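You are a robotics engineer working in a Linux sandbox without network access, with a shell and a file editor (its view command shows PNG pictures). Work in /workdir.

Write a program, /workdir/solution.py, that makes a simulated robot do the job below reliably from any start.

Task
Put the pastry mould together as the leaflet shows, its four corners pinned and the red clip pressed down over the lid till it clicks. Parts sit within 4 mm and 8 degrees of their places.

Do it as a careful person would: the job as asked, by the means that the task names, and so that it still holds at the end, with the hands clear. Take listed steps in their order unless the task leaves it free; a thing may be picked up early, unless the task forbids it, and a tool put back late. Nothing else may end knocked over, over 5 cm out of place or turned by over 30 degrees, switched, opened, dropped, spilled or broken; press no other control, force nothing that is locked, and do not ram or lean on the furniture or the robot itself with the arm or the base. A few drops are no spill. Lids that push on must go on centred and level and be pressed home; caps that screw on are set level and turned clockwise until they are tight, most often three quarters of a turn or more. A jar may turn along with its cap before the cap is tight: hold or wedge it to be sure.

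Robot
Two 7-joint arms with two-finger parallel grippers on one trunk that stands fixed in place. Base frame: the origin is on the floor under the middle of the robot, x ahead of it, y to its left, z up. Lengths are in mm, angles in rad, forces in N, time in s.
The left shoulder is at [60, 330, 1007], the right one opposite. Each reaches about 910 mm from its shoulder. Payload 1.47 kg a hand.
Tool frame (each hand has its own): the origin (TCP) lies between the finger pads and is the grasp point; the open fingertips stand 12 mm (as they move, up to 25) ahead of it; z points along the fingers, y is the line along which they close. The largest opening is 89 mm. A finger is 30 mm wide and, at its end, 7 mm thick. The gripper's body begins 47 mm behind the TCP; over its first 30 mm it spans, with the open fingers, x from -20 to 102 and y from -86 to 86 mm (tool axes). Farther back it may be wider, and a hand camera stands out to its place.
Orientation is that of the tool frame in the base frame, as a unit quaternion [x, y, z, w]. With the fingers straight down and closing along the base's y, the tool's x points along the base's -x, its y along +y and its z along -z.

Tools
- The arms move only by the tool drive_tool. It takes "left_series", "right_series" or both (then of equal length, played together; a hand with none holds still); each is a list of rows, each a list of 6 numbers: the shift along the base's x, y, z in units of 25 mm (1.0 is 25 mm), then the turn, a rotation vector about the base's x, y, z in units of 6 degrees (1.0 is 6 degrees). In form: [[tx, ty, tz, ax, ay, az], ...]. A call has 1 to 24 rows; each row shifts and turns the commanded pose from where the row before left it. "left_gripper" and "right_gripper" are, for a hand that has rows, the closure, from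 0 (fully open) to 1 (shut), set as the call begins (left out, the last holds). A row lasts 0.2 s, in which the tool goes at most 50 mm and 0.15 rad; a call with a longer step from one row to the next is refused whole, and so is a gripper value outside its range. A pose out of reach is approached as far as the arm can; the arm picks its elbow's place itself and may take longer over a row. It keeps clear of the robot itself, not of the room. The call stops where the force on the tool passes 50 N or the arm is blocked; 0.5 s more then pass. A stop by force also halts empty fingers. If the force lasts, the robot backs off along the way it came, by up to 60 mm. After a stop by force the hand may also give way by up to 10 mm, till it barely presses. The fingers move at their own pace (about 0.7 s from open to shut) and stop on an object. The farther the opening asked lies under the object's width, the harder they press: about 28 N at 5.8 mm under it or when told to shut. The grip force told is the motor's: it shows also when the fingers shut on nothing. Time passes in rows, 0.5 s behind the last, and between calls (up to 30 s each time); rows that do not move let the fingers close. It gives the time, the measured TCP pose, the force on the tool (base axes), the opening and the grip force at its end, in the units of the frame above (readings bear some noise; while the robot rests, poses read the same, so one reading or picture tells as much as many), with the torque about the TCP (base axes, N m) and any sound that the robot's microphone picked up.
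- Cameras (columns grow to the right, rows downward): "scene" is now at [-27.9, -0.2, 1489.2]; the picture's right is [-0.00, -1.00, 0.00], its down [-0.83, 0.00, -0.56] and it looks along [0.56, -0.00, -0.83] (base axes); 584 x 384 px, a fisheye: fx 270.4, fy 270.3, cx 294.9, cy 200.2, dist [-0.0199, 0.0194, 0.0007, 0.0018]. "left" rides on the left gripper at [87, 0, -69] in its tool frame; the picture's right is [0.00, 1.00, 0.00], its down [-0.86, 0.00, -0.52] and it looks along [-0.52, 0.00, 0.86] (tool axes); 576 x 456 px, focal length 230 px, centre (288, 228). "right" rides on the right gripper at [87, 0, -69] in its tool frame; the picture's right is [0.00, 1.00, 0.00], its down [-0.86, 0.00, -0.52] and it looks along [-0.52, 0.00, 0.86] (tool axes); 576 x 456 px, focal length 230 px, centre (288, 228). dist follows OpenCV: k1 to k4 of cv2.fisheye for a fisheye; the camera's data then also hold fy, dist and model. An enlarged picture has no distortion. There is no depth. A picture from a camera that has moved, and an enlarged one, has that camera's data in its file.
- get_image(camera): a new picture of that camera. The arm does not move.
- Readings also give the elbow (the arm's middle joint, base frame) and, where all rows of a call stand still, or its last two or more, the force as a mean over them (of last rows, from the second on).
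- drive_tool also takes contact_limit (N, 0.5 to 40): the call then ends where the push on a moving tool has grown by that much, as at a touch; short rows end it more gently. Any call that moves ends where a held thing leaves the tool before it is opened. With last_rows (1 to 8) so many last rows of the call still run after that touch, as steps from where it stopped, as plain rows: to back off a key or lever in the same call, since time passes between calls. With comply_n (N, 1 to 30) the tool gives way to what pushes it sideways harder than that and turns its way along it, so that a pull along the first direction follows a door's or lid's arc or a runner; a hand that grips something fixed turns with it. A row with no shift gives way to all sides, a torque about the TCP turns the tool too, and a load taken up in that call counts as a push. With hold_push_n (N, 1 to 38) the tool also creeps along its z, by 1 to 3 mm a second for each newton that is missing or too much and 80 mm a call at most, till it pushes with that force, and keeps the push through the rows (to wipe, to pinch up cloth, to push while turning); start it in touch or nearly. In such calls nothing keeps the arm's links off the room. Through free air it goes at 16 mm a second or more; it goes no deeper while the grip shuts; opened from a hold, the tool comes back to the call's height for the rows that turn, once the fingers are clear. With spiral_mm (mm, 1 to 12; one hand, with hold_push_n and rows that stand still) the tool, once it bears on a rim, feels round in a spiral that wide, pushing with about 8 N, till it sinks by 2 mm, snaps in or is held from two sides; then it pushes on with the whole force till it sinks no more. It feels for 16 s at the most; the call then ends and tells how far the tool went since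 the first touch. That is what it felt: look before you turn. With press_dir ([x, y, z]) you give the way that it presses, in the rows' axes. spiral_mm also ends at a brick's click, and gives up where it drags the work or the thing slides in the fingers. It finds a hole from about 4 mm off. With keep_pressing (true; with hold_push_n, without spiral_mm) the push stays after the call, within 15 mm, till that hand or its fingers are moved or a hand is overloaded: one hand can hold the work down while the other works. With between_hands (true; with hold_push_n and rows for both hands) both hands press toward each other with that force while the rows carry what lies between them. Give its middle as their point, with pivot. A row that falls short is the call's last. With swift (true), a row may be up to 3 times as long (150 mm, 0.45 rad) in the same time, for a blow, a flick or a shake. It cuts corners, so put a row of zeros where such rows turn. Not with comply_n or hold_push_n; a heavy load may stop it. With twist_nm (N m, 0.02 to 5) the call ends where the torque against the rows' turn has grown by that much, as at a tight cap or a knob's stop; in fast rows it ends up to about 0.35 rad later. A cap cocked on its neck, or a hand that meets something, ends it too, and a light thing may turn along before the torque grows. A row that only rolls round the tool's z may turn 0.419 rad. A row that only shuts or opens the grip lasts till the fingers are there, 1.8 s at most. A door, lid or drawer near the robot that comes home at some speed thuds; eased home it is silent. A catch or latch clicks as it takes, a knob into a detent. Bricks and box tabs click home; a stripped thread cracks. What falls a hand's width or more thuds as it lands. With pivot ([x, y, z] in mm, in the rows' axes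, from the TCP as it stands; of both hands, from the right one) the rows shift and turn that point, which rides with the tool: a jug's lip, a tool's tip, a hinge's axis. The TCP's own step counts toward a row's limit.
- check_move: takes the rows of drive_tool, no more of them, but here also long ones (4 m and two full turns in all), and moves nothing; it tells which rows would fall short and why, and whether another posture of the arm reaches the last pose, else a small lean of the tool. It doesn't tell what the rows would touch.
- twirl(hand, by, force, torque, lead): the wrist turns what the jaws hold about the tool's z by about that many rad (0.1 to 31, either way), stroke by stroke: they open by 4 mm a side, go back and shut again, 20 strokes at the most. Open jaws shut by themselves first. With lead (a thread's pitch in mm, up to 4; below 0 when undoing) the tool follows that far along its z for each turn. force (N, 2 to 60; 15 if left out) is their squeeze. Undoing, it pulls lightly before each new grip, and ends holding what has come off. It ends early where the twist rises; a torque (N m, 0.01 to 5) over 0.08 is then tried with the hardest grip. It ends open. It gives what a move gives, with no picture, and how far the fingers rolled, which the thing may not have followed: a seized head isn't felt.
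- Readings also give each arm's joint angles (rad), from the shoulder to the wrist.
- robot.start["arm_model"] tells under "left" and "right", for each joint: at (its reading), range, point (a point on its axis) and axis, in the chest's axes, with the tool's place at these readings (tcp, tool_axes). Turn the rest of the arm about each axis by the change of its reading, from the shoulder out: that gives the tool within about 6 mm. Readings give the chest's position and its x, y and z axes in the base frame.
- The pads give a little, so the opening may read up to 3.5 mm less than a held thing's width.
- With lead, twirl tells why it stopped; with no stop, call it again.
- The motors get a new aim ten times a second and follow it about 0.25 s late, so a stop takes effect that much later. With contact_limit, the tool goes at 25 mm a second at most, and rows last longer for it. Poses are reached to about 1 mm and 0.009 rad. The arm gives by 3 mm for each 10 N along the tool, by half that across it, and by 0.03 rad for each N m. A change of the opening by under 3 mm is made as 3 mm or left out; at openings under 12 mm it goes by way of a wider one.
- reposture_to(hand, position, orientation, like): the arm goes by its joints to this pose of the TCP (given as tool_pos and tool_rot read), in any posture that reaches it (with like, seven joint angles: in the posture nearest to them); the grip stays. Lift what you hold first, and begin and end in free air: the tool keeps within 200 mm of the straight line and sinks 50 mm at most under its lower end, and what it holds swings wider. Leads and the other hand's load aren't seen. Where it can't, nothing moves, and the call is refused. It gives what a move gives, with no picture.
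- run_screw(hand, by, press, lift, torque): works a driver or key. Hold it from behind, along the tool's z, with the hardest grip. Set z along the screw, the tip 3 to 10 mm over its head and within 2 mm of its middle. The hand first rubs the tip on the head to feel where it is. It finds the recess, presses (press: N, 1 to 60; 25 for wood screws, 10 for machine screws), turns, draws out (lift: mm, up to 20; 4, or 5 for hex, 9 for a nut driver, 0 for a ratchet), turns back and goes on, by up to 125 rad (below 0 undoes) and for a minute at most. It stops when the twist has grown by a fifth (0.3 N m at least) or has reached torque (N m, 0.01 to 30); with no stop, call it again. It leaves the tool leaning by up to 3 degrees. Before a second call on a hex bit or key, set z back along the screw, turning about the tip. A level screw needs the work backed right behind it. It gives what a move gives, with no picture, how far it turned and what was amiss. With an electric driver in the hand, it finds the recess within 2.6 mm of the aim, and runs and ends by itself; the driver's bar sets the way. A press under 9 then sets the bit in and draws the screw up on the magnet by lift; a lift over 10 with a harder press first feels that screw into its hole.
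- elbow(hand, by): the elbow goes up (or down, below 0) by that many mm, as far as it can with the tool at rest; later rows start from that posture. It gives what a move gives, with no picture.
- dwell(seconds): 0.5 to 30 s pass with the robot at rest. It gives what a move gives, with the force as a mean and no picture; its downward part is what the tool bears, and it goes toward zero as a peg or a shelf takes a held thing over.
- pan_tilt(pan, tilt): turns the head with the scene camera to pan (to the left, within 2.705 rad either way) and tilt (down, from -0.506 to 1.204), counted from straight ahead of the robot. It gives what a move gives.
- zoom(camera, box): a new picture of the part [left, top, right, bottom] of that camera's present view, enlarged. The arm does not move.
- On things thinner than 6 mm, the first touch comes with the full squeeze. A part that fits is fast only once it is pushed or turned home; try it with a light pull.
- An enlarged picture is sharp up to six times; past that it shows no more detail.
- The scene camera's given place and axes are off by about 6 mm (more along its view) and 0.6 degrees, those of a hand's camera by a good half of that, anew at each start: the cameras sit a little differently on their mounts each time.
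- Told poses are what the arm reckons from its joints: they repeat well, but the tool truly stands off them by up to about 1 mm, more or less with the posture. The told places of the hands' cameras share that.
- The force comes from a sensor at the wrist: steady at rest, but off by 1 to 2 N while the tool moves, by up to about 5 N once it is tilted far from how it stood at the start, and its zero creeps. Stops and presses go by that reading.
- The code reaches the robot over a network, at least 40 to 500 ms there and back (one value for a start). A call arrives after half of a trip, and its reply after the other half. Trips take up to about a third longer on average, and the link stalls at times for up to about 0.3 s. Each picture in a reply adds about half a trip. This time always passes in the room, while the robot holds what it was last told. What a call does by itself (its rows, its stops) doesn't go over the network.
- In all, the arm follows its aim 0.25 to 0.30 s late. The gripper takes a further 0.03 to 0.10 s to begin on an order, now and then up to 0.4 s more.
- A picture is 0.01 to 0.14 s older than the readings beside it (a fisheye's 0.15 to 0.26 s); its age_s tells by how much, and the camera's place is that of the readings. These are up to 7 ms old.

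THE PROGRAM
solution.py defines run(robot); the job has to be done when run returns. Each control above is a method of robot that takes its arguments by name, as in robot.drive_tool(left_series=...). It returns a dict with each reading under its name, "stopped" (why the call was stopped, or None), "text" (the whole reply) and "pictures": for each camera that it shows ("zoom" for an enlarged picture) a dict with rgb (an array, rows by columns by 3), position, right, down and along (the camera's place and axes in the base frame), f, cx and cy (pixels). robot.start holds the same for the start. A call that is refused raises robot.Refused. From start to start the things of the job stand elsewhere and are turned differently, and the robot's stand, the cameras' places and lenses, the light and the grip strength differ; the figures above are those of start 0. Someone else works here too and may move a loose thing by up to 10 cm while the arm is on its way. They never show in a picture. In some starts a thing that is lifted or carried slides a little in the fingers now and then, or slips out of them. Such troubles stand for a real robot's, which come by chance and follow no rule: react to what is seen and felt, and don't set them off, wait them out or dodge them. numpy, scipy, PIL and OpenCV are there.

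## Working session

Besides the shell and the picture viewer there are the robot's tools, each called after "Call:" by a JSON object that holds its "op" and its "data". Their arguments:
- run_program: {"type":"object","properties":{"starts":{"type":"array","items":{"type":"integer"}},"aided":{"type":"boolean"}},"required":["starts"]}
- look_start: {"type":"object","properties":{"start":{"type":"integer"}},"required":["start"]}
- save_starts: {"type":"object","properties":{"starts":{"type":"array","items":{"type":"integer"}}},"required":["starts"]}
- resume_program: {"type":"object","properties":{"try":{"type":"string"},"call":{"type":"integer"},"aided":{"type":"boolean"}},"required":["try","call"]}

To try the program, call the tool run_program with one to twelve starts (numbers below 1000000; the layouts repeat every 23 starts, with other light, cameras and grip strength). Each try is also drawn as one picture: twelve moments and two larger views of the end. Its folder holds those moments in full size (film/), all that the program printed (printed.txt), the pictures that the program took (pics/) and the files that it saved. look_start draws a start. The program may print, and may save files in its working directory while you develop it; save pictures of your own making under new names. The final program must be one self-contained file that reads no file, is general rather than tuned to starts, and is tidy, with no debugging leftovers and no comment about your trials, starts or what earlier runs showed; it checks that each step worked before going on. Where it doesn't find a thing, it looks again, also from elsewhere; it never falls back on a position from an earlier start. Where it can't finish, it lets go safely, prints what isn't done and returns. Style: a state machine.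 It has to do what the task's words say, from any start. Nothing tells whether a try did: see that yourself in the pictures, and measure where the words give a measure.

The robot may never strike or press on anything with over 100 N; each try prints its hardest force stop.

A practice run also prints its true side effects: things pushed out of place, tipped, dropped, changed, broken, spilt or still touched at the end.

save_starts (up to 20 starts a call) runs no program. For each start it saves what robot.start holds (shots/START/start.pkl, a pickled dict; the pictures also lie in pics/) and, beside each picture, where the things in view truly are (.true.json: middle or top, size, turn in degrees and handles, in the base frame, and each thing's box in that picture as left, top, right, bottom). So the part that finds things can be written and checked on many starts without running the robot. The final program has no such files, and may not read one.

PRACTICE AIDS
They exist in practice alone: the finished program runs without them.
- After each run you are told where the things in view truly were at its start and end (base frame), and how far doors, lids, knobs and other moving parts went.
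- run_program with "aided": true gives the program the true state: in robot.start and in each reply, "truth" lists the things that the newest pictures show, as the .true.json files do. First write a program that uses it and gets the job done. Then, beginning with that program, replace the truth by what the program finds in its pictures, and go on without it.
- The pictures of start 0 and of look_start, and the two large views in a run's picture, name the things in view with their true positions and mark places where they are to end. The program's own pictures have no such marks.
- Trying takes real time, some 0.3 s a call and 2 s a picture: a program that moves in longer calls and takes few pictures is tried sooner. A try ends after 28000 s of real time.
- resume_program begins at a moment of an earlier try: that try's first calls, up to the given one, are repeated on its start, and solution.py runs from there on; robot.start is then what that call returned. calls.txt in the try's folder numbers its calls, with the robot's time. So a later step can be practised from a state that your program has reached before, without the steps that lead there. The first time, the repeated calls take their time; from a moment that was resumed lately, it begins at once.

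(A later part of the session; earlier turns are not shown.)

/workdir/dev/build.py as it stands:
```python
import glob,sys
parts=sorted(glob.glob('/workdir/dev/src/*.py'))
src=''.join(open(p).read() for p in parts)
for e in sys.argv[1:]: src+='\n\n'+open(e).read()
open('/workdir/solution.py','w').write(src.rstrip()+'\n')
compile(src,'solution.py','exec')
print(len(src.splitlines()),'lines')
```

```bash
cd /workdir; sed -n 1,330p dev/src/70_job.py
```

```text
# ---------------------------------------------------------------- the mould

SEATED = np.array([0.8, 0.8, 0.3, 0.4 * DEG, 0.4 * DEG, 0.5 * DEG])
MOST_SHIFT, MOST_TURN = 3.4, 6


class Place:
    """A part's place in the mould.

    seat is its pose on the sole, and stations are the stops on the way in, as shifts from the seat.
    Lower than gate over the seat, it has found its way. It rests on the places in needs.
    """

    def __init__(self, shape, seat, stations, gate, needs=()):
        self.shape, self.seat, self.stations, self.gate, self.needs = shape, seat, stations, gate, needs
        self.part, self.attempts = None, 0

    def goal(self, sole):
        """Where the part belongs; a round one goes through the holes as they truly stand."""
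        T = sole.T @ self.seat
        if self.shape.symmetry or not all(need.part for need in self.needs):
            return T
        holes = [min(apply(need.part.T, HOLES[need.shape]), key=lambda hole: np.linalg.norm(hole - T[:3, 3]))
                 for need in self.needs]
        slope = (holes[0] - holes[-1])[:2] / max(holes[0][2] - holes[-1][2], 1)
        axis = np.array([*(slope / max(1, np.linalg.norm(slope) / 0.055)), 1])
        return frame(holes[0] + axis * (T[2, 3] - holes[0][2]), T[:3, 1], axis)

    def misfit(self, part, sole):
        """The part's shift (in the seat's axes) and turn in degrees from where it belongs."""
        off = inv(self.goal(sole)) @ part.T
        shift = apply(off, part.shape.centre) - part.shape.centre
        if not part.shape.symmetry:
            return shift, tilt_of(off)
        return shift, min(apart(off, symmetry)[1] for symmetry in symmetries(part.shape))

    def holds(self, part, sole):
        if part.shape is not self.shape:
            return False
        shift, angle = self.misfit(part, sole)
        return angle < MOST_TURN and np.linalg.norm(shift * (1, 1, 0.7)) < MOST_SHIFT

    def track(self, part, sole, views, others, heights=(0,)):
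        """Find the part in or near this place. Gives how well the pictures bear it out."""
        goal, shifts = self.goal(sole), np.arange(-5, 6)
        if part.shape.symmetry:
            goal = min((goal @ symmetry for symmetry in symmetries(part.shape)), key=lambda T: apart(T, part.T)[1])
            part.T = between(squared(part, self.seat, sole.T[2, 3]), goal, 2)[0]
        else:
            part.T = goal
        moves = [grid(part.T, Z, shifts if part.shape.symmetry else [0], shifts, shifts, heights)]
        if part.shape in (LONG, SHORT):
            moves.append(grid(part.T, Z, (-1, 0, 1), np.arange(-45, 46), (-1, 0, 1)))
        return refit(views, part, np.concatenate(moves), others, SEATED)


def leaflet_steps(sole):
    """The places in the leaflet's order; of those alike, the far ones first."""
    def far_first(places):
        return sorted(places, key=lambda place: -place.goal(sole)[0, 3])

    longs = [Place(LONG, turn(Z, a) @ pose((0, 35, FLOOR)), [(0, 0, 55), (0, 0, 9)], 2.1) for a in (0, 180)]
    shorts = [Place(SHORT, turn(Z, a) @ pose((0, 90, FLOOR)), [(0, 4, 100), (0, 4, 9), (0, 0.3, 7)], 2.1,
                    longs) for a in (90, 270)]
    pins = []
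    for short, x in itertools.product(shorts, (-41.5, 41.5)):
        seat = short.seat @ pose((x, 6.5, 10))
        long = longs[0] if seat[1, 3] > 0 else longs[1]
        pins.append(Place(PIN, seat, [(0, 0, 85), (0, 0, 60)], 14, (short, long)))
    lid = Place(LID, pose((0, 0, FLOOR + WALL_HEIGHT - 6.3)), [(0, 0, 60), (0, 0, 26)], 3.2, longs + shorts)
    clip = Place(CLIP, pose((0, 0, FLOOR)), [(0, 0, 110), (0, 0, 10)], 3.6, [lid])
    chimneys = [Place(CHIMNEY, lid.seat @ pose((x, 0, -5)), [(0, 0, 55), (0, 0, 20)], 6, [lid])
                for x in (-60, 60)]
    return far_first(longs) + shorts + far_first(pins) + [lid, clip] + chimneys


# ---------------------------------------------------------------- the job

PARTS = {SOLE: 1, LID_BOARD: 1, WALL_BOARD: 1, LID: 1, CLIP: 1, LONG: 2, SHORT: 2, PIN: 4, CHIMNEY: 2}
WHOLE_TOP = (230, -520), (930, 700)
MOST_ATTEMPTS, MOST_SURVEYS, MOST_TROUBLES = 8, 7, 25
NUDGES = (0, 0), (0, 0), (0.9, 0), (-0.9, 0), (0, 0.9), (0, -0.9)


class Job:
    """The state machine: each state does its work, checks it and returns the next state."""

    def __init__(self, robot):
        self.rig = Rig(robot)
        self.planner = Planner(self.rig)
        self.places, self.doubted = [], []
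        self.place = self.part = self.pick = self.arm = None
        self.goals = self.goal = self.meeting = self.sole_way = None
        self.is_aside = self.clicked = False
        self.surveys = self.troubles = self.preparations = 0

    def run(self):
        state = self.begin
        while state:
            try:
                state = state()
            except Trouble as trouble:
                print(f"Looking again: {trouble}.")
                self.troubles += 1
                state = self.recover if self.troubles < MOST_TROUBLES else self.give_up

    # -- what is known

    def all_of(self, shape):
        return [thing for thing in self.rig.things if thing.shape is shape]

    def without(self, thing):
        return [other for other in self.rig.things if other is not thing]

    @property
    def sole(self):
        return self.all_of(SOLE)[0]

    @property
    def seated(self):
        return [place.part for place in self.places if place.part]

    @property
    def loose(self):
        return [thing for thing in self.rig.things if thing.shape in TIPS and thing not in self.seated]

    @property
    def riders(self):
        """The loose things that lie on the sole or in the mould, the highest first."""
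        level = self.sole.T[2, 3] + 3
        return sorted((thing for thing in self.loose
                       if distances(thing.skin * (1, 1, 0) + level * Z, [self.sole]).min() < 1),
                      key=lambda thing: -thing.centre[2])

    def confirm(self, thing, views):
        """Fit the thing to new pictures where it was last seen. False if they do not show it there."""
        others = self.without(thing)
        worth, fitted = polish(views, thing.shape, [thing.T], others)
        if worth < enough(thing.shape):
            return False
        settle(views, fitted, others, self.rig.table)
        thing.T = fitted.T if thing.shape.symmetry else levelled(fitted.T, thing.T)
        return True

    def is_gone(self, thing, views, share=0.6):
        """Whether the pictures show the thing's place well, but not the thing."""
        return (agreement(views, thing, self.rig.things)[1] > 60
                and best_fit(views, thing.shape, [thing.T], self.without(thing))[0][0]
                < share * enough(thing.shape))

    def watch_mould(self, views, held=None, spread=None):
        """Fit the mould, and a part held over it, to new pictures. Gives the parts that seem amiss."""
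        sole, places = self.sole, [place for place in self.places if place.part]
        for place in places:
            place.track(place.part, sole, views, self.without(place.part))
        things, spreads = [sole] + self.seated, [None] + [SEATED] * len(places)
        if held:
            things, spreads = things + [held], spreads + [spread]
        fit(views, things, (2, 1.5, 1.2, 1.2), spreads, wobble=True)
        if self.is_gone(sole, views):
            return [sole]
        return [place.part for place in places
                if not place.holds(place.part, sole) or self.is_gone(place.part, views, 0.85)]

    def gauge(self, arm, views, over_mould=False):
        """Measure how the hand holds its part. Over the mould, gives the parts that seem amiss."""
        part = arm.held
        spread = np.kron(np.eye(2), arm.T[:3, :3]) * (1.5, 0.6, 1.2, 0.5 * DEG, 1.5 * DEG, 0.5 * DEG)
        pad, others = arm.T @ pose((0, 0, tip_ahead(arm.gap) - 8)), self.without(part)
        near = grid(pad, Y, np.arange(-6, 6.1, 0.75), np.arange(-6, 7), [0], np.arange(-4, 7))
        far = grid(pad, Y, np.arange(-45, 45.1, 1.5), np.arange(-12, 13, 1.5), [0], np.arange(-3, 17, 1.5))
        if refit(views, part, np.concatenate([near, far]), others, spread) < 0.6 * enough(part.shape):
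            raise Trouble(f"the {part.shape.name} is not seen in the hand")
        amiss = self.watch_mould(views, part, spread) if over_mould else []
        arm.hold = inv(arm.T) @ part.T
        return amiss

    def take_stock(self, views, low, high):
        """Bring the list of things up to date within this part of the worktop."""
        rig, relief = self.rig, Relief(views, self.rig.table, low, high)
        on_sole = [inv(self.sole.T) @ part.T for part in self.seated]
        for shape, count in PARTS.items():
            for thing in self.all_of(shape):
                inside = ((thing.centre[:2] > low) & (thing.centre[:2] < high)).all()
                if (inside and thing not in self.seated and not self.confirm(thing, views)
                        and (shape not in BASES or self.is_gone(thing, views, 1))):
                    if shape is SOLE and self.places:
                        self.follow_sole(find(relief, SOLE, 1, self.all_of(LEAFLET), rests(SOLE)), on_sole)
                    else:
                        rig.things.remove(thing)
            if shape is SOLE and self.places:
                self.unseat(self.watch_mould(views))
        for table, (shape, count) in itertools.product((TIPS, FALLEN), PARTS.items()):
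            hints = [place.goal(self.sole) for place in self.places if place.shape is shape and not place.part]
            if len(self.all_of(shape)) < count and (table is TIPS or shape in table):
                rig.things += find(relief, shape, count - len(self.all_of(shape)), rig.things,
                                   rests(shape, table), hints)
        for place, part in itertools.product(self.places, self.loose):
            if not place.part and place.holds(part, self.sole) and (part.shape is not CLIP or self.clicked):
                place.part = part

    def follow_sole(self, found, on_sole):
        """The sole was moved, with what stood on it."""
        for T in (sole.T for sole in found):
            self.sole.T = T if T[:3, 0] @ self.sole.T[:3, 0] > 0 else T @ turn(Z, 180)
            for part, relative in zip(self.seated, on_sole):
                part.T = self.sole.T @ relative

    def unseat(self, parts):
        for place in self.places:
            if place.part in parts:
                place.part = None

    def free_spots(self, part, rest, clear):
        """Poses on the bare worktop for the part, the roomy ones that both arms reach first."""
        rig, worktop, others = self.rig, self.rig.worktop, self.without(part)
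        if part.shape is not SOLE and not self.places:
            others += [Thing(SOLE, T) for T in self.sites()]
        spots = np.array(list(itertools.product(range(300, 661, 10), range(-360, 461, 20), [rig.table])))
        outline = apply(rest, part.shape.skin)
        points = spots[:, None] + outline[np.unique(np.rint(outline[:, :2] / 12), axis=0, return_index=True)[1]]
        inset = worktop.inset(points).min(1)
        room = np.minimum(*(worktop.clearance(points, [thing for thing in others if (thing.shape in BASES[1:]) == low])
                            .min(1) + 25 * low for low in (False, True)))
        far = [np.linalg.norm((points - arm.chain.shoulder)[..., :2], axis=2).max(1) for arm in rig.arms]
        cost = (np.maximum(0, np.maximum(*far) - 620) / (25 if part.shape is SOLE else 120)
                + np.maximum(0, np.minimum(*far) - 560) / 40
                + np.maximum(0, 130 - inset) / 45 + np.maximum(0, 70 - room) / 15)
        return [pose(spots[k]) @ rest for k in np.argsort(cost) if inset[k] > 22 and room[k] > clear]

    def sites(self):
        """Where the sole is best laid: crosswise, and where both arms reach all of it."""
        return [min((T @ symmetry for symmetry in symmetries(SOLE)), key=lambda T: apart(T, self.sole.T)[1])
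                for T in self.free_spots(self.sole, turn(Z, 90), 30)[:1]]

    def aside(self, part, tip):
        """Poses in which the part, tipped by so many degrees, may be put down for a new grip."""
        span = (part.shape.symmetry or 45) if tip == 0 else 360
        return [T for yaw in range(0, span, 45)
                for T in self.free_spots(part, turn(Z, yaw) @ resting(part.shape, tip), 40)[:50:25]]

    # -- looking

    def begin(self):
        for arm in self.rig.arms:
            arm.open(FULL_GAP)
            arm.park()
        self.rig.face_worktop()
        return self.survey

    def survey(self):
        """Look over the whole worktop, from other sides each time."""
        rig, swerve = self.rig, (0, 30, -30, 15)[self.surveys % 4]
        self.surveys += 1
        if self.surveys > MOST_SURVEYS:
            return self.give_up
        for arm in rig.arms:
            arm.park()
        views = [rig.glance((570, y + swerve, rig.table), 290) for y in (430, 80, -270)]
        for arm, lines in ((rig.left, (560, 380, 200)), (rig.right, (-300, -50))):
            arm.open(FULL_GAP)
            for y, yaw in zip(lines, (110, 250, 110)):
                views += arm.inspect((490, y + swerve, rig.table), 240, [yaw + swerve], 420, 0)
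            for y in lines[::-1]:
                views += arm.inspect((760, y + swerve, rig.table), 240, [180 + swerve], 430, -12)
            arm.park()
        if rig.worktop is None and not self.first_sight(views):
            return self.survey
        self.take_stock(views, *WHOLE_TOP)
        return self.choose

    def first_sight(self, views):
        """Line the cameras up on the sole and the boards, and find the worktop's edges and the leaflet."""
        rig = self.rig
        for mount in (rig.head, rig.left.mount, rig.right.mount):
            mount.balance([view for view in views if view.mount is mount], rig.table)
        relief = Relief(views, rig.table, *WHOLE_TOP)
        bases = [Thing(shape, T) for shape, count in ((SOLE, 1), (WALL_BOARD, 2))
                 for _, T in relief.search(shape, np.eye(4), count)]
        fit(views, bases, (16, 14, 12, 8, 6, 4, 3), [FLAT] * 3, calibrate=True)
        for board in bases[1:]:
            board.T = best_fit(views, WALL_BOARD, [board.T, board.T @ turn(Z, 90)], [])[0][1].T
        fit(views, bases, (4, 3, 2, 2, 1.5, 1.5), [FLAT] * 3, calibrate=True)
        if min(merit(views, base) for base in bases) < 0.25:
            return False

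        def fittings(T):
            (plain, few), (fitted, many) = (agreement(views, Thing(shape, T)) for shape in BASES[1:])
            return (fitted * many - plain * few) / (many - few + 1)

        lid_board = Thing(LID_BOARD, max((board.T @ turn(Z, a) for board in bases[1:] for a in (0, 180)),
                                         key=fittings))
        wall_board = max(bases[1:], key=lambda board: np.linalg.norm(board.centre - lid_board.centre))
        rig.worktop = Worktop(relief)
        del relief
        back = Relief(views, rig.table, lid_board.centre[:2] + (135, -300), lid_board.centre[:2] + (330, 300))
        rig.things = [bases[0], lid_board, wall_board, find_leaflet(back)]
        return True

    def seek(self):
        """Look closely round the place where the part was last; if anything is missing, everywhere."""
        rig, point = self.rig, np.array([*self.part.centre[:2], self.rig.table + 20])
        arm = min(rig.arms, key=lambda arm: np.linalg.norm(point - arm.chain.shoulder))
        for each in rig.arms:
            each.park()
        views = [rig.glance(point, 240)] + [rig.glance(sole.centre + 50 * Z) for sole in self.all_of(SOLE)]
        arm.open(FULL_GAP)
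        views += arm.inspect(point, 190, np.array([100, 180, 260]) + 17 * (self.troubles % 3 - 1), 340, 14)
        self.take_stock(views, point[:2] - 190, point[:2] + 190)
        return self.survey if len(rig.things) <= sum(PARTS.values()) else self.choose

    def calibrate(self):
        """Line all three cameras up on the sole where it now lies."""
        rig, sole, views = self.rig, self.sole, []
        for arm in (self.arm, rig.other(self.arm)):
            arm.open(FULL_GAP)
            for yaw, distance, slant in ((90, 170, 30), (180, 330, 10), (270, 170, 30), (arm.sign * 40, 260, 20)):
                views += arm.inspect(sole.centre, 140, [yaw], distance, slant)
            arm.park()
        views += [rig.glance(sole.centre)] + [rig.glance((570, y, rig.table), 290) for y in (430, -270)]
        bases = [thing for thing in rig.things if thing.shape in BASES]
        for base in bases:
            base.T = squared(base, np.eye(4), rig.table)
        fit(views, bases, (8, 6, 4, 3, 2, 2, 1.5, 1.5, 1.5), [FLAT] * len(bases), self.loose, True, True)
        if merit(views, sole, rig.things) < enough(SOLE):
            raise Trouble("the sole is not where it was put")
        self.places = leaflet_steps(sole)
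        return self.choose

    def mould_views(self):
```

```bash
cd /workdir; sed -n 331,640p dev/src/70_job.py
```

```text
        half = self.part.shape.radius + 30
        return [self.arm.look(self.part.centre - 0.3 * half * Z, half), self.rig.glance(self.sole.centre + 50 * Z)]

    # -- deciding

    def choose(self):
        """Pick the next part, and the way to take it."""
        if not self.all_of(SOLE):
            return self.survey
        if not self.places:
            return self.prepare
        self.place = place = next((place for place in self.places if not place.part), None)
        if place is None:
            return self.finish
        place.attempts += 1
        if place.attempts > MOST_ATTEMPTS:
            return self.give_up
        for later in reversed(self.places):
            if later.part and not all(need.part for need in later.needs):
                later.part, place.attempts = None, place.attempts - 1
                return self.choose
        goal, riders = place.goal(self.sole), self.riders
        strays = [thing for thing in riders if thing.shape is not place.shape]
        if strays and self.plan(strays[:1], None):
            return self.approach
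        parts = [thing for thing in self.loose if thing.shape is place.shape]
        parts.sort(key=lambda part: np.linalg.norm(part.centre - goal[:3, 3]))
        if not parts:
            return self.survey
        first = [part for part in parts if part in riders]
        return self.approach if self.plan(first, [goal]) or self.plan(parts, [goal]) else self.make_room(parts)

    def prepare(self):
        """Clear the sole, and lay it crosswise where both arms reach all of it."""
        sole, self.preparations = self.sole, self.preparations + 1
        if self.preparations > 2 * MOST_ATTEMPTS:
            return self.give_up
        if self.riders:
            return self.approach if self.plan(self.riders, None) else self.make_room(self.riders)
        return self.approach if self.plan([sole], self.sites()) else self.make_room([sole])

    def make_room(self, parts):
        """No grip was found: put the nearest thing aside, or else look again."""
        def gap(thing):
            return min(distances(part.skin[::3], [thing], 80).min() for part in parts)

        near = sorted((thing for thing in self.loose if thing not in parts and gap(thing) < 45), key=gap)
        if self.plan(near, None):
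            return self.approach
        self.part = parts[0]
        raise Trouble(f"no hand can take the {self.part.shape.name}")

    def plan(self, parts, goals):
        """Find a grip on one of the parts that leads to the goals (None: aside), the plainest way first."""
        planner = self.planner

        def direct(pick):
            option = planner.place(pick.arm, self.part, inv(pick.grip.T), pick.grip.width, self.goals)
            return option and option[0]

        def passed(pick):
            return planner.meeting(pick.arm, self.part, inv(pick.grip.T), pick.grip.width, self.goals) and 0.0

        for tip, onward, self.part in itertools.product((None, 0, 87), (direct, passed), parts):
            self.is_aside = tip is not None
            if (goals is None and tip is None or self.part.shape is SOLE and self.is_aside
                    or tip == 0 and self.part.shape is PIN or tip and self.part.shape.symmetry):
                continue
            self.goals = self.aside(self.part, tip) if self.is_aside else goals
            self.pick = planner.pick(self.part, onward)
            if self.pick:
                return True
        return False

    # -- handling

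    def approach(self):
        """Go over the part and see that it, and what stands round it, is still there."""
        rig, part, pick = self.rig, self.part, self.pick
        self.arm = arm = pick.arm
        rig.other(arm).park()
        views = []
        if tilt_of(part.T) > 10 or part.shape is SOLE:
            views += arm.inspect(part.centre, part.shape.radius + 25, (120, 240), 220)
        arm.open(pick.gap)
        arm.travel(backed(pick.tool(part), HOVER))
        views += [arm.look(part.centre, part.shape.radius + 25), rig.glance(part.centre, 200)]
        before = part.T
        if not self.confirm(part, views):
            raise Trouble(f"the {part.shape.name} is not where it was")
        for thing in self.loose:
            if thing is not part and thing not in self.doubted and self.is_gone(thing, views[-1:]):
                self.doubted.append(thing)
                raise Trouble(f"the {thing.shape.name} is not where it was")
        if apart(before, part.T)[1] > 25 or self.planner.opening(pick, part, 0.5) is None:
            return self.choose
        return self.grasp

    def grasp(self):
        rig, arm, part, pick = self.rig, self.arm, self.part, self.pick
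        grip, tool = pick.grip, pick.tool(part)
        arm.open(min(pick.gap, self.planner.opening(pick, part, 0.5)))
        arm.drive(backed(tool, 45))
        touched = arm.feel(backed(tool, -9 if grip.feel else 0), 16 if grip.feel else 6)
        short = (inv(tool) @ arm.T)[2, 3]
        if touched and short < (-7 if grip.feel else -3.5):
            raise Trouble(f"the hand met something on its way to the {part.shape.name}")
        felt = arm.height(arm.T) - FLOOR
        if touched and part.shape is SOLE and abs(felt) < 2.5:
            rig.table += felt
        if touched:
            arm.drive(backed(arm.aim, 0.5 + max(0, tip_ahead(grip.width) - tip_ahead(arm.gap))
                             + (arm.gap - grip.width) / 4 * abs(math.sin(grip.skew * DEG))))
        arm.seize(part, grip)
        if part.shape is SOLE:
            arm.drive(shifted(arm.aim, 28 * Z), 6)
        elif arm.drive(shifted(arm.aim, LIFT * Z), 5, 8):
            raise Trouble(f"the {part.shape.name} is stuck")
        return self.carry

    def carry(self):
        """With the part in hand: on to its goal, or to the other hand."""
        arm, part, planner = self.arm, self.part, self.planner
        option = planner.place(arm, part, arm.hold, arm.width, self.goals)
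        if option:
            self.goal = option[1]
            return self.set_down if self.is_aside or part.shape is SOLE else self.insert
        self.meeting = planner.meeting(arm, part, arm.hold, arm.width, self.goals)
        if self.meeting:
            return self.hand_over
        raise Trouble(f"the {part.shape.name} cannot be set down as it is held")

    def hand_over(self):
        rig, part, giver = self.rig, self.part, self.arm
        taker, (give, grip) = rig.other(giver), self.meeting
        half = part.shape.radius + 20
        giver.travel(give)
        views = [giver.look(part.centre, half), rig.glance(part.centre)]
        self.gauge(giver, views)
        taker.open(grip.gaps[0])
        taker.travel(backed(part.T @ grip.T, HOVER))
        self.gauge(giver, views + [taker.look(part.centre, half)])
        tool = part.T @ grip.T
        taker.drive(backed(tool, 50))
        if taker.feel(tool, 6) and apart(taker.T, tool)[0] > 4:
            taker.drive(backed(tool, HOVER))
            raise Trouble(f"the {taker.side} hand met something at the {part.shape.name}")
        taker.seize(part, grip)
        self.arm = taker
        giver.let_go()
        giver.park()
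        return self.carry

    def set_down(self):
        """Put the part on the bare worktop."""
        arm, part = self.arm, self.part
        arm.travel(shifted(self.goal, 30 * Z) @ inv(arm.hold), straight=450 if part.shape is SOLE else 130)
        if part.shape is not SOLE:
            self.gauge(arm, [arm.look(part.centre, part.shape.radius + 25), self.rig.glance(part.centre)])
            arm.drive(shifted(self.goal, 20 * Z) @ inv(arm.hold), 5, 5)
        arm.feel(shifted(self.goal, -8 * Z) @ inv(arm.hold), 16, 7 if part.shape is SOLE else 3)
        arm.let_go()
        return self.calibrate if part.shape is SOLE else self.seek

    def tool_at(self, shift):
        """The tool's pose with the part shifted so from its place."""
        goal = self.place.goal(self.sole)
        relabel = min(symmetries(self.part.shape), key=lambda symmetry: apart(goal @ symmetry, self.goal)[1])
        return goal @ pose(shift) @ relabel @ inv(self.arm.hold)

    def line_up(self, station):
        """Measure the part against the mould, and bring it to the station."""
        arm, part, doubts = self.arm, self.part, 0
        for _ in range(4):
            amiss = [thing for thing in self.gauge(arm, self.mould_views(), True) if thing not in self.doubted]
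            doubts = doubts + 1 if amiss else 0
            if doubts == 2:
                self.doubted += amiss
                raise Trouble(f"the {amiss[0].shape.name} has left its place")
            off, turned = apart(part.T, self.tool_at(station) @ arm.hold)
            if turned > 3 and not self.planner.place(arm, part, arm.hold, arm.width, self.goals):
                raise Trouble(f"the {part.shape.name} has slid too far in the hand")
            arm.drive(self.tool_at(station), 4, 4)
            if off < 2 and turned < 1.5 and not amiss:
                return

    def insert(self):
        """Bring the part down into its place, measuring it against the mould at each station."""
        arm, part, place = self.arm, self.part, self.place
        arm.travel(self.tool_at(place.stations[0]))
        self.line_up(place.stations[0])
        for station in place.stations[1:]:
            if arm.drive(self.tool_at(station), 4, 4):
                raise Trouble(f"the {part.shape.name} met something over its place")
            self.line_up(station)
        last = place.stations[-1]
        for nudge in NUDGES:
            arm.trim(self.tool_at((*nudge, last[2])), arm.hold[:3, 3])
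            arm.drive(self.tool_at((*nudge, -4)), 1, 2)
            height = place.misfit(part, self.sole)[0][2]
            if height < place.gate:
                if height > 2 and part.shape is not CLIP:
                    arm.drive(self.tool_at((*nudge, -3)), 1, 5)
                return self.press if part.shape is CLIP else self.release
            arm.drive(self.tool_at((*nudge, last[2])), 3)
            self.line_up(last)
        raise Trouble(f"the {part.shape.name} does not go into its place")

    def press(self):
        """Push the clip down till it clicks; if nothing is heard, a light pull tells whether it holds."""
        arm = self.arm
        self.clicked = any(arm.push_down(force) for force in (10, 18, 28, 38))
        arm.drive(shifted(arm.aim, -0.5 * Z + arm.read("ft_force")[2] * 0.1 * Z), 1)
        if not self.clicked:
            arm.drive(shifted(arm.aim, 2 * Z), 1)
            self.clicked = arm.drive(shifted(arm.aim, 12 * Z), 0.5, 4)
            if not self.clicked:
                return self.insert
        return self.release

    def release(self):
        """Let go, and see that the part sits as it should."""
        part, place = self.part, self.place
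        self.arm.let_go()
        views = self.mould_views()
        worth = place.track(part, self.sole, views, self.without(part), np.arange(-12, 25, 1.5))
        if worth < 0.8 * enough(part.shape) or not place.holds(part, self.sole):
            raise Trouble(f"the {part.shape.name} is not seen in its place")
        place.part, self.doubted = part, []
        if self.watch_mould(views):
            raise Trouble("the mould seems to have been disturbed")
        return self.choose

    # -- trouble and the end

    def recover(self):
        """Put down what is held, draw back and look again."""
        for arm in sorted(self.rig.arms, key=lambda arm: arm.held is not None):
            if arm.held and self.rig.other(arm).held is not arm.held:
                self.put_away(arm)
            elif arm.held:
                arm.let_go()
            elif arm.height(arm.T) < 125:
                arm.open(max(arm.gap, 14))
                arm.draw_back()
        return self.seek if self.part and self.rig.worktop else self.survey

    def put_away(self, arm):
        """Set the held part on a free spot, as well as the hold allows; what is stuck stays."""
        self.part = part = arm.held
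        rise = min(25, TRAVEL_HEIGHTS[0] - arm.height(arm.aim))
        if rise < 1 or not arm.drive(shifted(arm.aim, rise * Z), 1.5, 4):
            as_held = pose(rot=part.T[:3, :3]) @ pose(-part.shape.centre)
            as_held = shifted(as_held, -Z * apply(as_held, part.shape.skin)[:, 2].min())
            tips = (87, 48) if part.shape is PIN else (0, 87) if part.shape is CHIMNEY else (0,)
            for goals in [self.aside(part, tip) for tip in tips] + [self.free_spots(part, as_held, 30)[:60:6]]:
                option = self.planner.place(arm, part, arm.hold, arm.width, goals)
                route = option and arm.route(shifted(option[1], 30 * Z) @ inv(arm.hold))
                if route:
                    arm.follow(route)
                    break
            arm.feel(shifted(arm.aim, Z * (self.rig.table - 10 - part.skin[:, 2].min())), 25, 3)
        arm.let_go()

    def finish(self):
        """Look the finished mould over from all sides."""
        arm, middle = self.arm, self.sole.centre + 55 * Z
        arm.open(FULL_GAP)
        views = arm.inspect(middle, 130, (90, 180, 270), 260, 30)
        arm.park()
        amiss = self.watch_mould(views + [self.rig.glance(middle)])
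        if amiss:
            self.part = amiss[0]
            raise Trouble(f"the {self.part.shape.name} has left its place")
        print("The mould is put together.")

    def give_up(self):
        """Let go safely and tell what is left to do."""
        for arm in self.rig.arms:
            try:
                if arm.held:
                    self.put_away(arm)
                arm.park()
            except Trouble as trouble:
                print(f"The {arm.side} arm stays where it is: {trouble}.")
        left = [place.shape.name for place in self.places if not place.part]
        print("Not done:", ", ".join(left) if self.places else "the whole mould")


def run(robot):
    Job(robot).run()
```

```bash
cd /workdir; python3 dev/build.py dev/hook.py dev/drop.py; mkdir -p backup/src_021; cp dev/src/*.py backup/src_021/; free -m; df -h /workdir | tail -1; ls runs | tail -5
```

```text
2392 lines
               total        used        free      shared  buff/cache   available
Mem:            3984         339        3662          13         213        3645
Swap:              0           0           0
/dev/vda        252G  6.5G   75G   8% /
020_start39
020_start41
020_start47
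020_start54
020_start58
```

Call:
{"op": "run_program", "data": {"starts": [1002,1003,1005,2001,2004,3000,3003,3004], "aided": true}}

```text
start 1002: the program crashed; ended at 51 s after 30 calls; force stops 0; side effects: none; picture: runs/021_start1002/film.png
truly, at the start (base frame, mm): mould sole middle [599.0, 149.0, 746.0], turned -89.0 degrees; long mould wall middle [733.0, 370.0, 787.0], turned 85.0 degrees; short mould wall middle [573.0, 599.0, 753.0], turned 131.0 degrees; long mould wall middle [624.0, 453.0, 787.0], turned -85.0 degrees; short mould wall middle [809.0, 534.0, 748.0], turned -99.0 degrees; corner pin middle [615.0, -47.0, 792.0], turned -90.0 degrees; corner pin middle [615.0, -92.0, 792.0], turned -90.0 degrees; corner pin middle [615.0, -137.0, 792.0], turned -90.0 degrees; corner pin middle [615.0, -182.0, 792.0], turned -90.0 degrees; mould lid middle [698.0, -145.0, 763.0], turned -90.0 degrees; pastry chimney middle [540.0, -50.0, 770.0], turned -90.0 degrees; pastry chimney middle [567.0, -176.0, 770.0], turned 126.0 degrees; lid clip middle [555.0, -230.0, 805.0], turned -90.0 degrees; mould lid board middle [610.0, -145.0, 762.0], turned -90.0 degrees; mould wall board middle [631.0, 440.0, 746.0], turned -80.0 degrees
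truly, at the end (base frame, mm): mould sole middle [599.0, 149.0, 746.0], turned -89.0 degrees; long mould wall middle [733.0, 370.0, 787.0], turned 85.0 degrees; short mould wall middle [573.0, 599.0, 753.0], turned 131.0 degrees; long mould wall middle [624.0, 453.0, 787.0], turned -85.0 degrees; short mould wall middle [809.0, 534.0, 748.0], turned -99.0 degrees; corner pin middle [615.0, -47.0, 792.0], turned -90.0 degrees; corner pin middle [615.0, -92.0, 792.0], turned -90.0 degrees; corner pin middle [615.0, -137.0, 792.0], turned -90.0 degrees; corner pin middle [615.0, -182.0, 792.0], turned -90.0 degrees; mould lid middle [698.0, -145.0, 763.0], turned -90.0 degrees; pastry chimney middle [540.0, -50.0, 770.0], turned -90.0 degrees; pastry chimney middle [567.0, -176.0, 770.0], turned 126.0 degrees; lid clip middle [555.0, -230.0, 805.0], turned -90.0 degrees
Traceback (most recent call last):
  File "solution.py", line 2230, in run
    Job(robot).run()
    ~~~~~~~~~~~~~~^^
  File "solution.py", line 1710, in run
    state = state()
  File "solution.py", line 2269, in g
    try: r=f(self,*a,**k)
           ~^^^^^^^^^^^^^
  File "solution.py", line 1878, in survey
    self.take_stock(views, *WHOLE_TOP)
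    ~~~~~~~~~~~~~~~^^^^^^^^^^^^^^^^^^^
  File "solution.py", line 2315, in take_stock
    _log('  stock %.0fs'%(_t.process_time()-t)); _dump('stock',views,self.rig.things)
                          ~~~~~~~~~~~~~~~~~^~
TypeError: unsupported operand type(s) for -: 'float' and 'dict'

start 1003: the program crashed; ended at 47 s after 29 calls; force stops 0; side effects: none; picture: runs/021_start1003/film.png
truly, at the start (base frame, mm): mould sole middle [590.0, 45.0, 746.0], turned -90.0 degrees; long mould wall middle [711.0, 272.0, 787.0], turned -109.0 degrees; short mould wall middle [518.0, 389.0, 787.0], turned -134.0 degrees; long mould wall middle [630.0, 269.0, 787.0], turned 92.0 degrees; short mould wall middle [596.0, 473.0, 787.0], turned 74.0 degrees; corner pin middle [615.0, -147.0, 792.0], turned -90.0 degrees; corner pin middle [615.0, -192.0, 792.0], turned -90.0 degrees; corner pin middle [615.0, -237.0, 792.0], turned -90.0 degrees; corner pin middle [615.0, -282.0, 792.0], turned -90.0 degrees; mould lid middle [698.0, -245.0, 763.0], turned -90.0 degrees; pastry chimney middle [542.0, -258.0, 770.0], turned 86.0 degrees; pastry chimney middle [573.0, -211.0, 770.0], turned 56.0 degrees; lid clip middle [555.0, -330.0, 805.0], turned -90.0 degrees; mould lid board middle [610.0, -245.0, 762.0], turned -90.0 degrees
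truly, at the end (base frame, mm): mould sole middle [590.0, 45.0, 746.0], turned -90.0 degrees; long mould wall middle [711.0, 272.0, 787.0], turned -109.0 degrees; short mould wall middle [518.0, 389.0, 787.0], turned -134.0 degrees; long mould wall middle [630.0, 269.0, 787.0], turned 92.0 degrees; short mould wall middle [596.0, 473.0, 787.0], turned 74.0 degrees; corner pin middle [615.0, -147.0, 792.0], turned -90.0 degrees; corner pin middle [615.0, -192.0, 792.0], turned -90.0 degrees; corner pin middle [615.0, -237.0, 792.0], turned -90.0 degrees; corner pin middle [615.0, -282.0, 792.0], turned -90.0 degrees; mould lid middle [698.0, -245.0, 763.0], turned -90.0 degrees; pastry chimney middle [542.0, -258.0, 770.0], turned 86.0 degrees; pastry chimney middle [573.0, -211.0, 770.0], turned 56.0 degrees; lid clip middle [555.0, -330.0, 805.0], turned -90.0 degrees
Traceback (most recent call last):
  File "solution.py", line 2230, in run
    Job(robot).run()
    ~~~~~~~~~~~~~~^^
  File "solution.py", line 1710, in run
    state = state()
  File "solution.py", line 2269, in g
    try: r=f(self,*a,**k)
           ~^^^^^^^^^^^^^
  File "solution.py", line 1878, in survey
    self.take_stock(views, *WHOLE_TOP)
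    ~~~~~~~~~~~~~~~^^^^^^^^^^^^^^^^^^^
  File "solution.py", line 2315, in take_stock
    _log('  stock %.0fs'%(_t.process_time()-t)); _dump('stock',views,self.rig.things)
                          ~~~~~~~~~~~~~~~~~^~
TypeError: unsupported operand type(s) for -: 'float' and 'dict'

start 1005: the program crashed; ended at 46 s after 30 calls; force stops 0; side effects: none; picture: runs/021_start1005/film.png
truly, at the start (base frame, mm): mould sole middle [606.0, 77.0, 746.0], turned -87.0 degrees; long mould wall middle [736.0, 260.0, 787.0], turned 97.0 degrees; short mould wall middle [533.0, 348.0, 787.0], turned 116.0 degrees; long mould wall middle [617.0, 369.0, 787.0], turned 88.0 degrees; short mould wall middle [747.0, 427.0, 787.0], turned 91.0 degrees; corner pin middle [615.0, -147.0, 792.0], turned -90.0 degrees; corner pin middle [615.0, -192.0, 792.0], turned -90.0 degrees; corner pin middle [615.0, -237.0, 792.0], turned -90.0 degrees; corner pin middle [615.0, -282.0, 792.0], turned -90.0 degrees; mould lid middle [698.0, -245.0, 763.0], turned -90.0 degrees; pastry chimney middle [729.0, -102.0, 758.0], turned 172.0 degrees; pastry chimney middle [550.0, -276.0, 770.0], turned 19.0 degrees; lid clip middle [555.0, -330.0, 805.0], turned -90.0 degrees; mould lid board middle [610.0, -245.0, 762.0], turned -90.0 degrees; mould wall board middle [614.0, 369.0, 746.0], turned -92.0 degrees
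truly, at the end (base frame, mm): mould sole middle [606.0, 77.0, 746.0], turned -87.0 degrees; long mould wall middle [736.0, 260.0, 787.0], turned 97.0 degrees; short mould wall middle [533.0, 348.0, 787.0], turned 116.0 degrees; long mould wall middle [617.0, 369.0, 787.0], turned 88.0 degrees; short mould wall middle [747.0, 427.0, 787.0], turned 91.0 degrees; corner pin middle [615.0, -147.0, 792.0], turned -90.0 degrees; corner pin middle [615.0, -192.0, 792.0], turned -90.0 degrees; corner pin middle [615.0, -237.0, 792.0], turned -90.0 degrees; corner pin middle [615.0, -282.0, 792.0], turned -90.0 degrees; mould lid middle [698.0, -245.0, 763.0], turned -90.0 degrees; pastry chimney middle [729.0, -102.0, 758.0], turned 172.0 degrees; pastry chimney middle [550.0, -276.0, 770.0], turned 19.0 degrees; lid clip middle [555.0, -330.0, 805.0], turned -90.0 degrees
Traceback (most recent call last):
  File "solution.py", line 2230, in run
    Job(robot).run()
    ~~~~~~~~~~~~~~^^
  File "solution.py", line 1710, in run
    state = state()
  File "solution.py", line 2269, in g
    try: r=f(self,*a,**k)
           ~^^^^^^^^^^^^^
  File "solution.py", line 1878, in survey
    self.take_stock(views, *WHOLE_TOP)
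    ~~~~~~~~~~~~~~~^^^^^^^^^^^^^^^^^^^
  File "solution.py", line 2315, in take_stock
    _log('  stock %.0fs'%(_t.process_time()-t)); _dump('stock',views,self.rig.things)
                          ~~~~~~~~~~~~~~~~~^~
TypeError: unsupported operand type(s) for -: 'float' and 'dict'

start 2001: the program crashed; ended at 46 s after 31 calls; force stops 0; side effects: none; picture: runs/021_start2001/film.png
truly, at the start (base frame, mm): mould sole middle [641.0, 20.0, 746.0], turned -88.0 degrees; long mould wall middle [797.0, 365.0, 787.0], turned 104.0 degrees; short mould wall middle [766.0, 137.0, 748.0], turned 165.0 degrees; long mould wall middle [701.0, 410.0, 787.0], turned 101.0 degrees; short mould wall middle [689.0, 236.0, 787.0], turned -18.0 degrees; corner pin middle [665.0, -197.0, 792.0], turned -90.0 degrees; corner pin middle [665.0, -242.0, 792.0], turned -90.0 degrees; corner pin middle [665.0, -287.0, 792.0], turned -90.0 degrees; corner pin middle [665.0, -332.0, 792.0], turned -90.0 degrees; mould lid middle [748.0, -295.0, 763.0], turned -90.0 degrees; pastry chimney middle [726.0, -166.0, 770.0], turned -99.0 degrees; pastry chimney middle [628.0, -453.0, 752.0], turned 77.0 degrees; lid clip middle [605.0, -380.0, 805.0], turned -90.0 degrees
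truly, at the end (base frame, mm): mould sole middle [641.0, 20.0, 746.0], turned -88.0 degrees; long mould wall middle [797.0, 365.0, 787.0], turned 104.0 degrees; short mould wall middle [766.0, 137.0, 748.0], turned 165.0 degrees; long mould wall middle [701.0, 410.0, 787.0], turned 101.0 degrees; short mould wall middle [689.0, 236.0, 787.0], turned -18.0 degrees; corner pin middle [665.0, -197.0, 792.0], turned -90.0 degrees; corner pin middle [665.0, -242.0, 792.0], turned -90.0 degrees; corner pin middle [665.0, -287.0, 792.0], turned -90.0 degrees; corner pin middle [665.0, -332.0, 792.0], turned -90.0 degrees; mould lid middle [748.0, -295.0, 763.0], turned -90.0 degrees; pastry chimney middle [726.0, -166.0, 770.0], turned -99.0 degrees; pastry chimney middle [628.0, -453.0, 752.0], turned 77.0 degrees; lid clip middle [605.0, -380.0, 805.0], turned -90.0 degrees
Traceback (most recent call last):
  File "solution.py", line 2230, in run
    Job(robot).run()
    ~~~~~~~~~~~~~~^^
  File "solution.py", line 1710, in run
    state = state()
  File "solution.py", line 2269, in g
    try: r=f(self,*a,**k)
           ~^^^^^^^^^^^^^
  File "solution.py", line 1878, in survey
    self.take_stock(views, *WHOLE_TOP)
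    ~~~~~~~~~~~~~~~^^^^^^^^^^^^^^^^^^^
  File "solution.py", line 2315, in take_stock
    _log('  stock %.0fs'%(_t.process_time()-t)); _dump('stock',views,self.rig.things)
                          ~~~~~~~~~~~~~~~~~^~
TypeError: unsupported operand type(s) for -: 'float' and 'dict'

start 2004: the program crashed; ended at 47 s after 30 calls; force stops 0; side effects: none; picture: runs/021_start2004/film.png
truly, at the start (base frame, mm): mould sole middle [590.0, 95.0, 746.0], turned -90.0 degrees; long mould wall middle [526.0, 484.0, 787.0], turned -91.0 degrees; short mould wall middle [533.0, 335.0, 787.0], turned 174.0 degrees; long mould wall middle [638.0, 382.0, 787.0], turned -90.0 degrees; short mould wall middle [564.0, 421.0, 787.0], turned 86.0 degrees; corner pin middle [615.0, -97.0, 792.0], turned -90.0 degrees; corner pin middle [615.0, -142.0, 792.0], turned -90.0 degrees; corner pin middle [615.0, -187.0, 792.0], turned -90.0 degrees; corner pin middle [615.0, -232.0, 792.0], turned -90.0 degrees; mould lid middle [698.0, -195.0, 763.0], turned -90.0 degrees; pastry chimney middle [611.0, -57.0, 758.0], turned 105.0 degrees; pastry chimney middle [563.0, -162.0, 770.0], turned 136.0 degrees; lid clip middle [555.0, -280.0, 805.0], turned -90.0 degrees; mould wall board middle [619.0, 374.0, 746.0], turned -96.0 degrees; mould lid board middle [610.0, -195.0, 762.0], turned -90.0 degrees
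truly, at the end (base frame, mm): mould sole middle [590.0, 95.0, 746.0], turned -90.0 degrees; long mould wall middle [526.0, 484.0, 787.0], turned -91.0 degrees; short mould wall middle [533.0, 335.0, 787.0], turned 174.0 degrees; long mould wall middle [638.0, 382.0, 787.0], turned -90.0 degrees; short mould wall middle [564.0, 421.0, 787.0], turned 86.0 degrees; corner pin middle [615.0, -97.0, 792.0], turned -90.0 degrees; corner pin middle [615.0, -142.0, 792.0], turned -90.0 degrees; corner pin middle [615.0, -187.0, 792.0], turned -90.0 degrees; corner pin middle [615.0, -232.0, 792.0], turned -90.0 degrees; mould lid middle [698.0, -195.0, 763.0], turned -90.0 degrees; pastry chimney middle [611.0, -57.0, 758.0], turned 105.0 degrees; pastry chimney middle [563.0, -162.0, 770.0], turned 136.0 degrees; lid clip middle [555.0, -280.0, 805.0], turned -90.0 degrees
Traceback (most recent call last):
  File "solution.py", line 2230, in run
    Job(robot).run()
    ~~~~~~~~~~~~~~^^
  File "solution.py", line 1710, in run
    state = state()
  File "solution.py", line 2269, in g
    try: r=f(self,*a,**k)
           ~^^^^^^^^^^^^^
  File "solution.py", line 1878, in survey
    self.take_stock(views, *WHOLE_TOP)
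    ~~~~~~~~~~~~~~~^^^^^^^^^^^^^^^^^^^
  File "solution.py", line 2315, in take_stock
    _log('  stock %.0fs'%(_t.process_time()-t)); _dump('stock',views,self.rig.things)
                          ~~~~~~~~~~~~~~~~~^~
TypeError: unsupported operand type(s) for -: 'float' and 'dict'

start 3000: the program crashed; ended at 52 s after 30 calls; force stops 0; side effects: none; picture: runs/021_start3000/film.png
truly, at the start (base frame, mm): mould sole middle [602.0, 161.0, 746.0], turned -89.0 degrees; long mould wall middle [503.0, 565.0, 787.0], turned 47.0 degrees; short mould wall middle [620.0, 348.0, 787.0], turned -91.0 degrees; long mould wall middle [469.0, 403.0, 787.0], turned -9.0 degrees; short mould wall middle [636.0, 554.0, 787.0], turned -105.0 degrees; corner pin middle [615.0, -47.0, 792.0], turned -90.0 degrees; corner pin middle [615.0, -92.0, 792.0], turned -90.0 degrees; corner pin middle [615.0, -137.0, 792.0], turned -90.0 degrees; corner pin middle [615.0, -182.0, 792.0], turned -90.0 degrees; mould lid middle [698.0, -145.0, 763.0], turned -90.0 degrees; pastry chimney middle [518.0, -172.0, 770.0], turned 157.0 degrees; pastry chimney middle [663.0, -292.0, 758.0], turned 95.0 degrees; lid clip middle [555.0, -230.0, 805.0], turned -90.0 degrees; mould lid board middle [610.0, -145.0, 762.0], turned -90.0 degrees; mould wall board middle [588.0, 439.0, 746.0], turned -91.0 degrees
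truly, at the end (base frame, mm): mould sole middle [602.0, 161.0, 746.0], turned -89.0 degrees; long mould wall middle [503.0, 565.0, 787.0], turned 47.0 degrees; short mould wall middle [620.0, 348.0, 787.0], turned -91.0 degrees; long mould wall middle [469.0, 403.0, 787.0], turned -9.0 degrees; short mould wall middle [636.0, 554.0, 787.0], turned -105.0 degrees; corner pin middle [615.0, -47.0, 792.0], turned -90.0 degrees; corner pin middle [615.0, -92.0, 792.0], turned -90.0 degrees; corner pin middle [615.0, -137.0, 792.0], turned -90.0 degrees; corner pin middle [615.0, -182.0, 792.0], turned -90.0 degrees; mould lid middle [698.0, -145.0, 763.0], turned -90.0 degrees; pastry chimney middle [518.0, -172.0, 770.0], turned 157.0 degrees; pastry chimney middle [663.0, -292.0, 758.0], turned 95.0 degrees; lid clip middle [555.0, -230.0, 805.0], turned -90.0 degrees
Traceback (most recent call last):
  File "solution.py", line 2230, in run
    Job(robot).run()
    ~~~~~~~~~~~~~~^^
  File "solution.py", line 1710, in run
    state = state()
  File "solution.py", line 2269, in g
    try: r=f(self,*a,**k)
           ~^^^^^^^^^^^^^
  File "solution.py", line 1878, in survey
    self.take_stock(views, *WHOLE_TOP)
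    ~~~~~~~~~~~~~~~^^^^^^^^^^^^^^^^^^^
  File "solution.py", line 2315, in take_stock
    _log('  stock %.0fs'%(_t.process_time()-t)); _dump('stock',views,self.rig.things)
                          ~~~~~~~~~~~~~~~~~^~
TypeError: unsupported operand type(s) for -: 'float' and 'dict'

start 3003: the program crashed; ended at 45 s after 31 calls; force stops 0; side effects: none; picture: runs/021_start3003/film.png
truly, at the start (base frame, mm): mould sole middle [599.0, 149.0, 746.0], turned -89.0 degrees; long mould wall middle [733.0, 370.0, 787.0], turned 85.0 degrees; short mould wall middle [573.0, 599.0, 753.0], turned 131.0 degrees; long mould wall middle [624.0, 453.0, 787.0], turned -85.0 degrees; corner pin middle [615.0, -47.0, 792.0], turned -90.0 degrees; corner pin middle [615.0, -92.0, 792.0], turned -90.0 degrees; corner pin middle [615.0, -137.0, 792.0], turned -90.0 degrees; corner pin middle [615.0, -182.0, 792.0], turned -90.0 degrees; mould lid middle [698.0, -145.0, 763.0], turned -90.0 degrees; pastry chimney middle [540.0, -50.0, 770.0], turned -90.0 degrees; pastry chimney middle [567.0, -176.0, 770.0], turned 126.0 degrees; lid clip middle [555.0, -230.0, 805.0], turned -90.0 degrees; mould lid board middle [610.0, -145.0, 762.0], turned -90.0 degrees; mould leaflet middle [882.0, -69.0, 873.0], turned -95.0 degrees
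truly, at the end (base frame, mm): mould sole middle [599.0, 149.0, 746.0], turned -89.0 degrees; long mould wall middle [733.0, 370.0, 787.0], turned 85.0 degrees; short mould wall middle [573.0, 599.0, 753.0], turned 131.0 degrees; long mould wall middle [624.0, 453.0, 787.0], turned -85.0 degrees; short mould wall middle [809.0, 534.0, 748.0], turned -99.0 degrees; corner pin middle [615.0, -47.0, 792.0], turned -90.0 degrees; corner pin middle [615.0, -92.0, 792.0], turned -90.0 degrees; corner pin middle [615.0, -137.0, 792.0], turned -90.0 degrees; corner pin middle [615.0, -182.0, 792.0], turned -90.0 degrees; mould lid middle [698.0, -145.0, 763.0], turned -90.0 degrees; pastry chimney middle [540.0, -50.0, 770.0], turned -90.0 degrees; pastry chimney middle [567.0, -176.0, 770.0], turned 126.0 degrees; lid clip middle [555.0, -230.0, 805.0], turned -90.0 degrees
Traceback (most recent call last):
  File "solution.py", line 2230, in run
    Job(robot).run()
    ~~~~~~~~~~~~~~^^
  File "solution.py", line 1710, in run
    state = state()
  File "solution.py", line 2269, in g
    try: r=f(self,*a,**k)
           ~^^^^^^^^^^^^^
  File "solution.py", line 1878, in survey
    self.take_stock(views, *WHOLE_TOP)
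    ~~~~~~~~~~~~~~~^^^^^^^^^^^^^^^^^^^
  File "solution.py", line 2315, in take_stock
    _log('  stock %.0fs'%(_t.process_time()-t)); _dump('stock',views,self.rig.things)
                          ~~~~~~~~~~~~~~~~~^~
TypeError: unsupported operand type(s) for -: 'float' and 'dict'

start 3004: the program crashed; ended at 43 s after 30 calls; force stops 0; side effects: none; picture: runs/021_start3004/film.png
truly, at the start (base frame, mm): mould sole middle [590.0, 45.0, 746.0], turned -90.0 degrees; long mould wall middle [711.0, 272.0, 787.0], turned -109.0 degrees; short mould wall middle [518.0, 389.0, 787.0], turned -134.0 degrees; long mould wall middle [630.0, 269.0, 787.0], turned 92.0 degrees; short mould wall middle [596.0, 473.0, 787.0], turned 74.0 degrees; corner pin middle [615.0, -147.0, 792.0], turned -90.0 degrees; corner pin middle [615.0, -192.0, 792.0], turned -90.0 degrees; corner pin middle [615.0, -237.0, 792.0], turned -90.0 degrees; corner pin middle [615.0, -282.0, 792.0], turned -90.0 degrees; mould lid middle [698.0, -245.0, 763.0], turned -90.0 degrees; pastry chimney middle [542.0, -258.0, 770.0], turned 86.0 degrees; pastry chimney middle [573.0, -211.0, 770.0], turned 56.0 degrees; lid clip middle [555.0, -330.0, 805.0], turned -90.0 degrees; mould lid board middle [610.0, -245.0, 762.0], turned -90.0 degrees; mould leaflet middle [901.0, -166.0, 873.0], turned -86.0 degrees; mould wall board middle [599.0, 345.0, 746.0], turned -100.0 degrees
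truly, at the end (base frame, mm): mould sole middle [590.0, 45.0, 746.0], turned -90.0 degrees; long mould wall middle [711.0, 272.0, 787.0], turned -109.0 degrees; short mould wall middle [518.0, 389.0, 787.0], turned -134.0 degrees; long mould wall middle [630.0, 269.0, 787.0], turned 92.0 degrees; short mould wall middle [596.0, 473.0, 787.0], turned 74.0 degrees; corner pin middle [615.0, -147.0, 792.0], turned -90.0 degrees; corner pin middle [615.0, -192.0, 792.0], turned -90.0 degrees; corner pin middle [615.0, -237.0, 792.0], turned -90.0 degrees; corner pin middle [615.0, -282.0, 792.0], turned -90.0 degrees; mould lid middle [698.0, -245.0, 763.0], turned -90.0 degrees; pastry chimney middle [542.0, -258.0, 770.0], turned 86.0 degrees; pastry chimney middle [573.0, -211.0, 770.0], turned 56.0 degrees; lid clip middle [555.0, -330.0, 805.0], turned -90.0 degrees
Traceback (most recent call last):
  File "solution.py", line 2230, in run
    Job(robot).run()
    ~~~~~~~~~~~~~~^^
  File "solution.py", line 1710, in run
    state = state()
  File "solution.py", line 2269, in g
    try: r=f(self,*a,**k)
           ~^^^^^^^^^^^^^
  File "solution.py", line 1878, in survey
    self.take_stock(views, *WHOLE_TOP)
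    ~~~~~~~~~~~~~~~^^^^^^^^^^^^^^^^^^^
  File "solution.py", line 2315, in take_stock
    _log('  stock %.0fs'%(_t.process_time()-t)); _dump('stock',views,self.rig.things)
                          ~~~~~~~~~~~~~~~~~^~
TypeError: unsupported operand type(s) for -: 'float' and 'dict'
```

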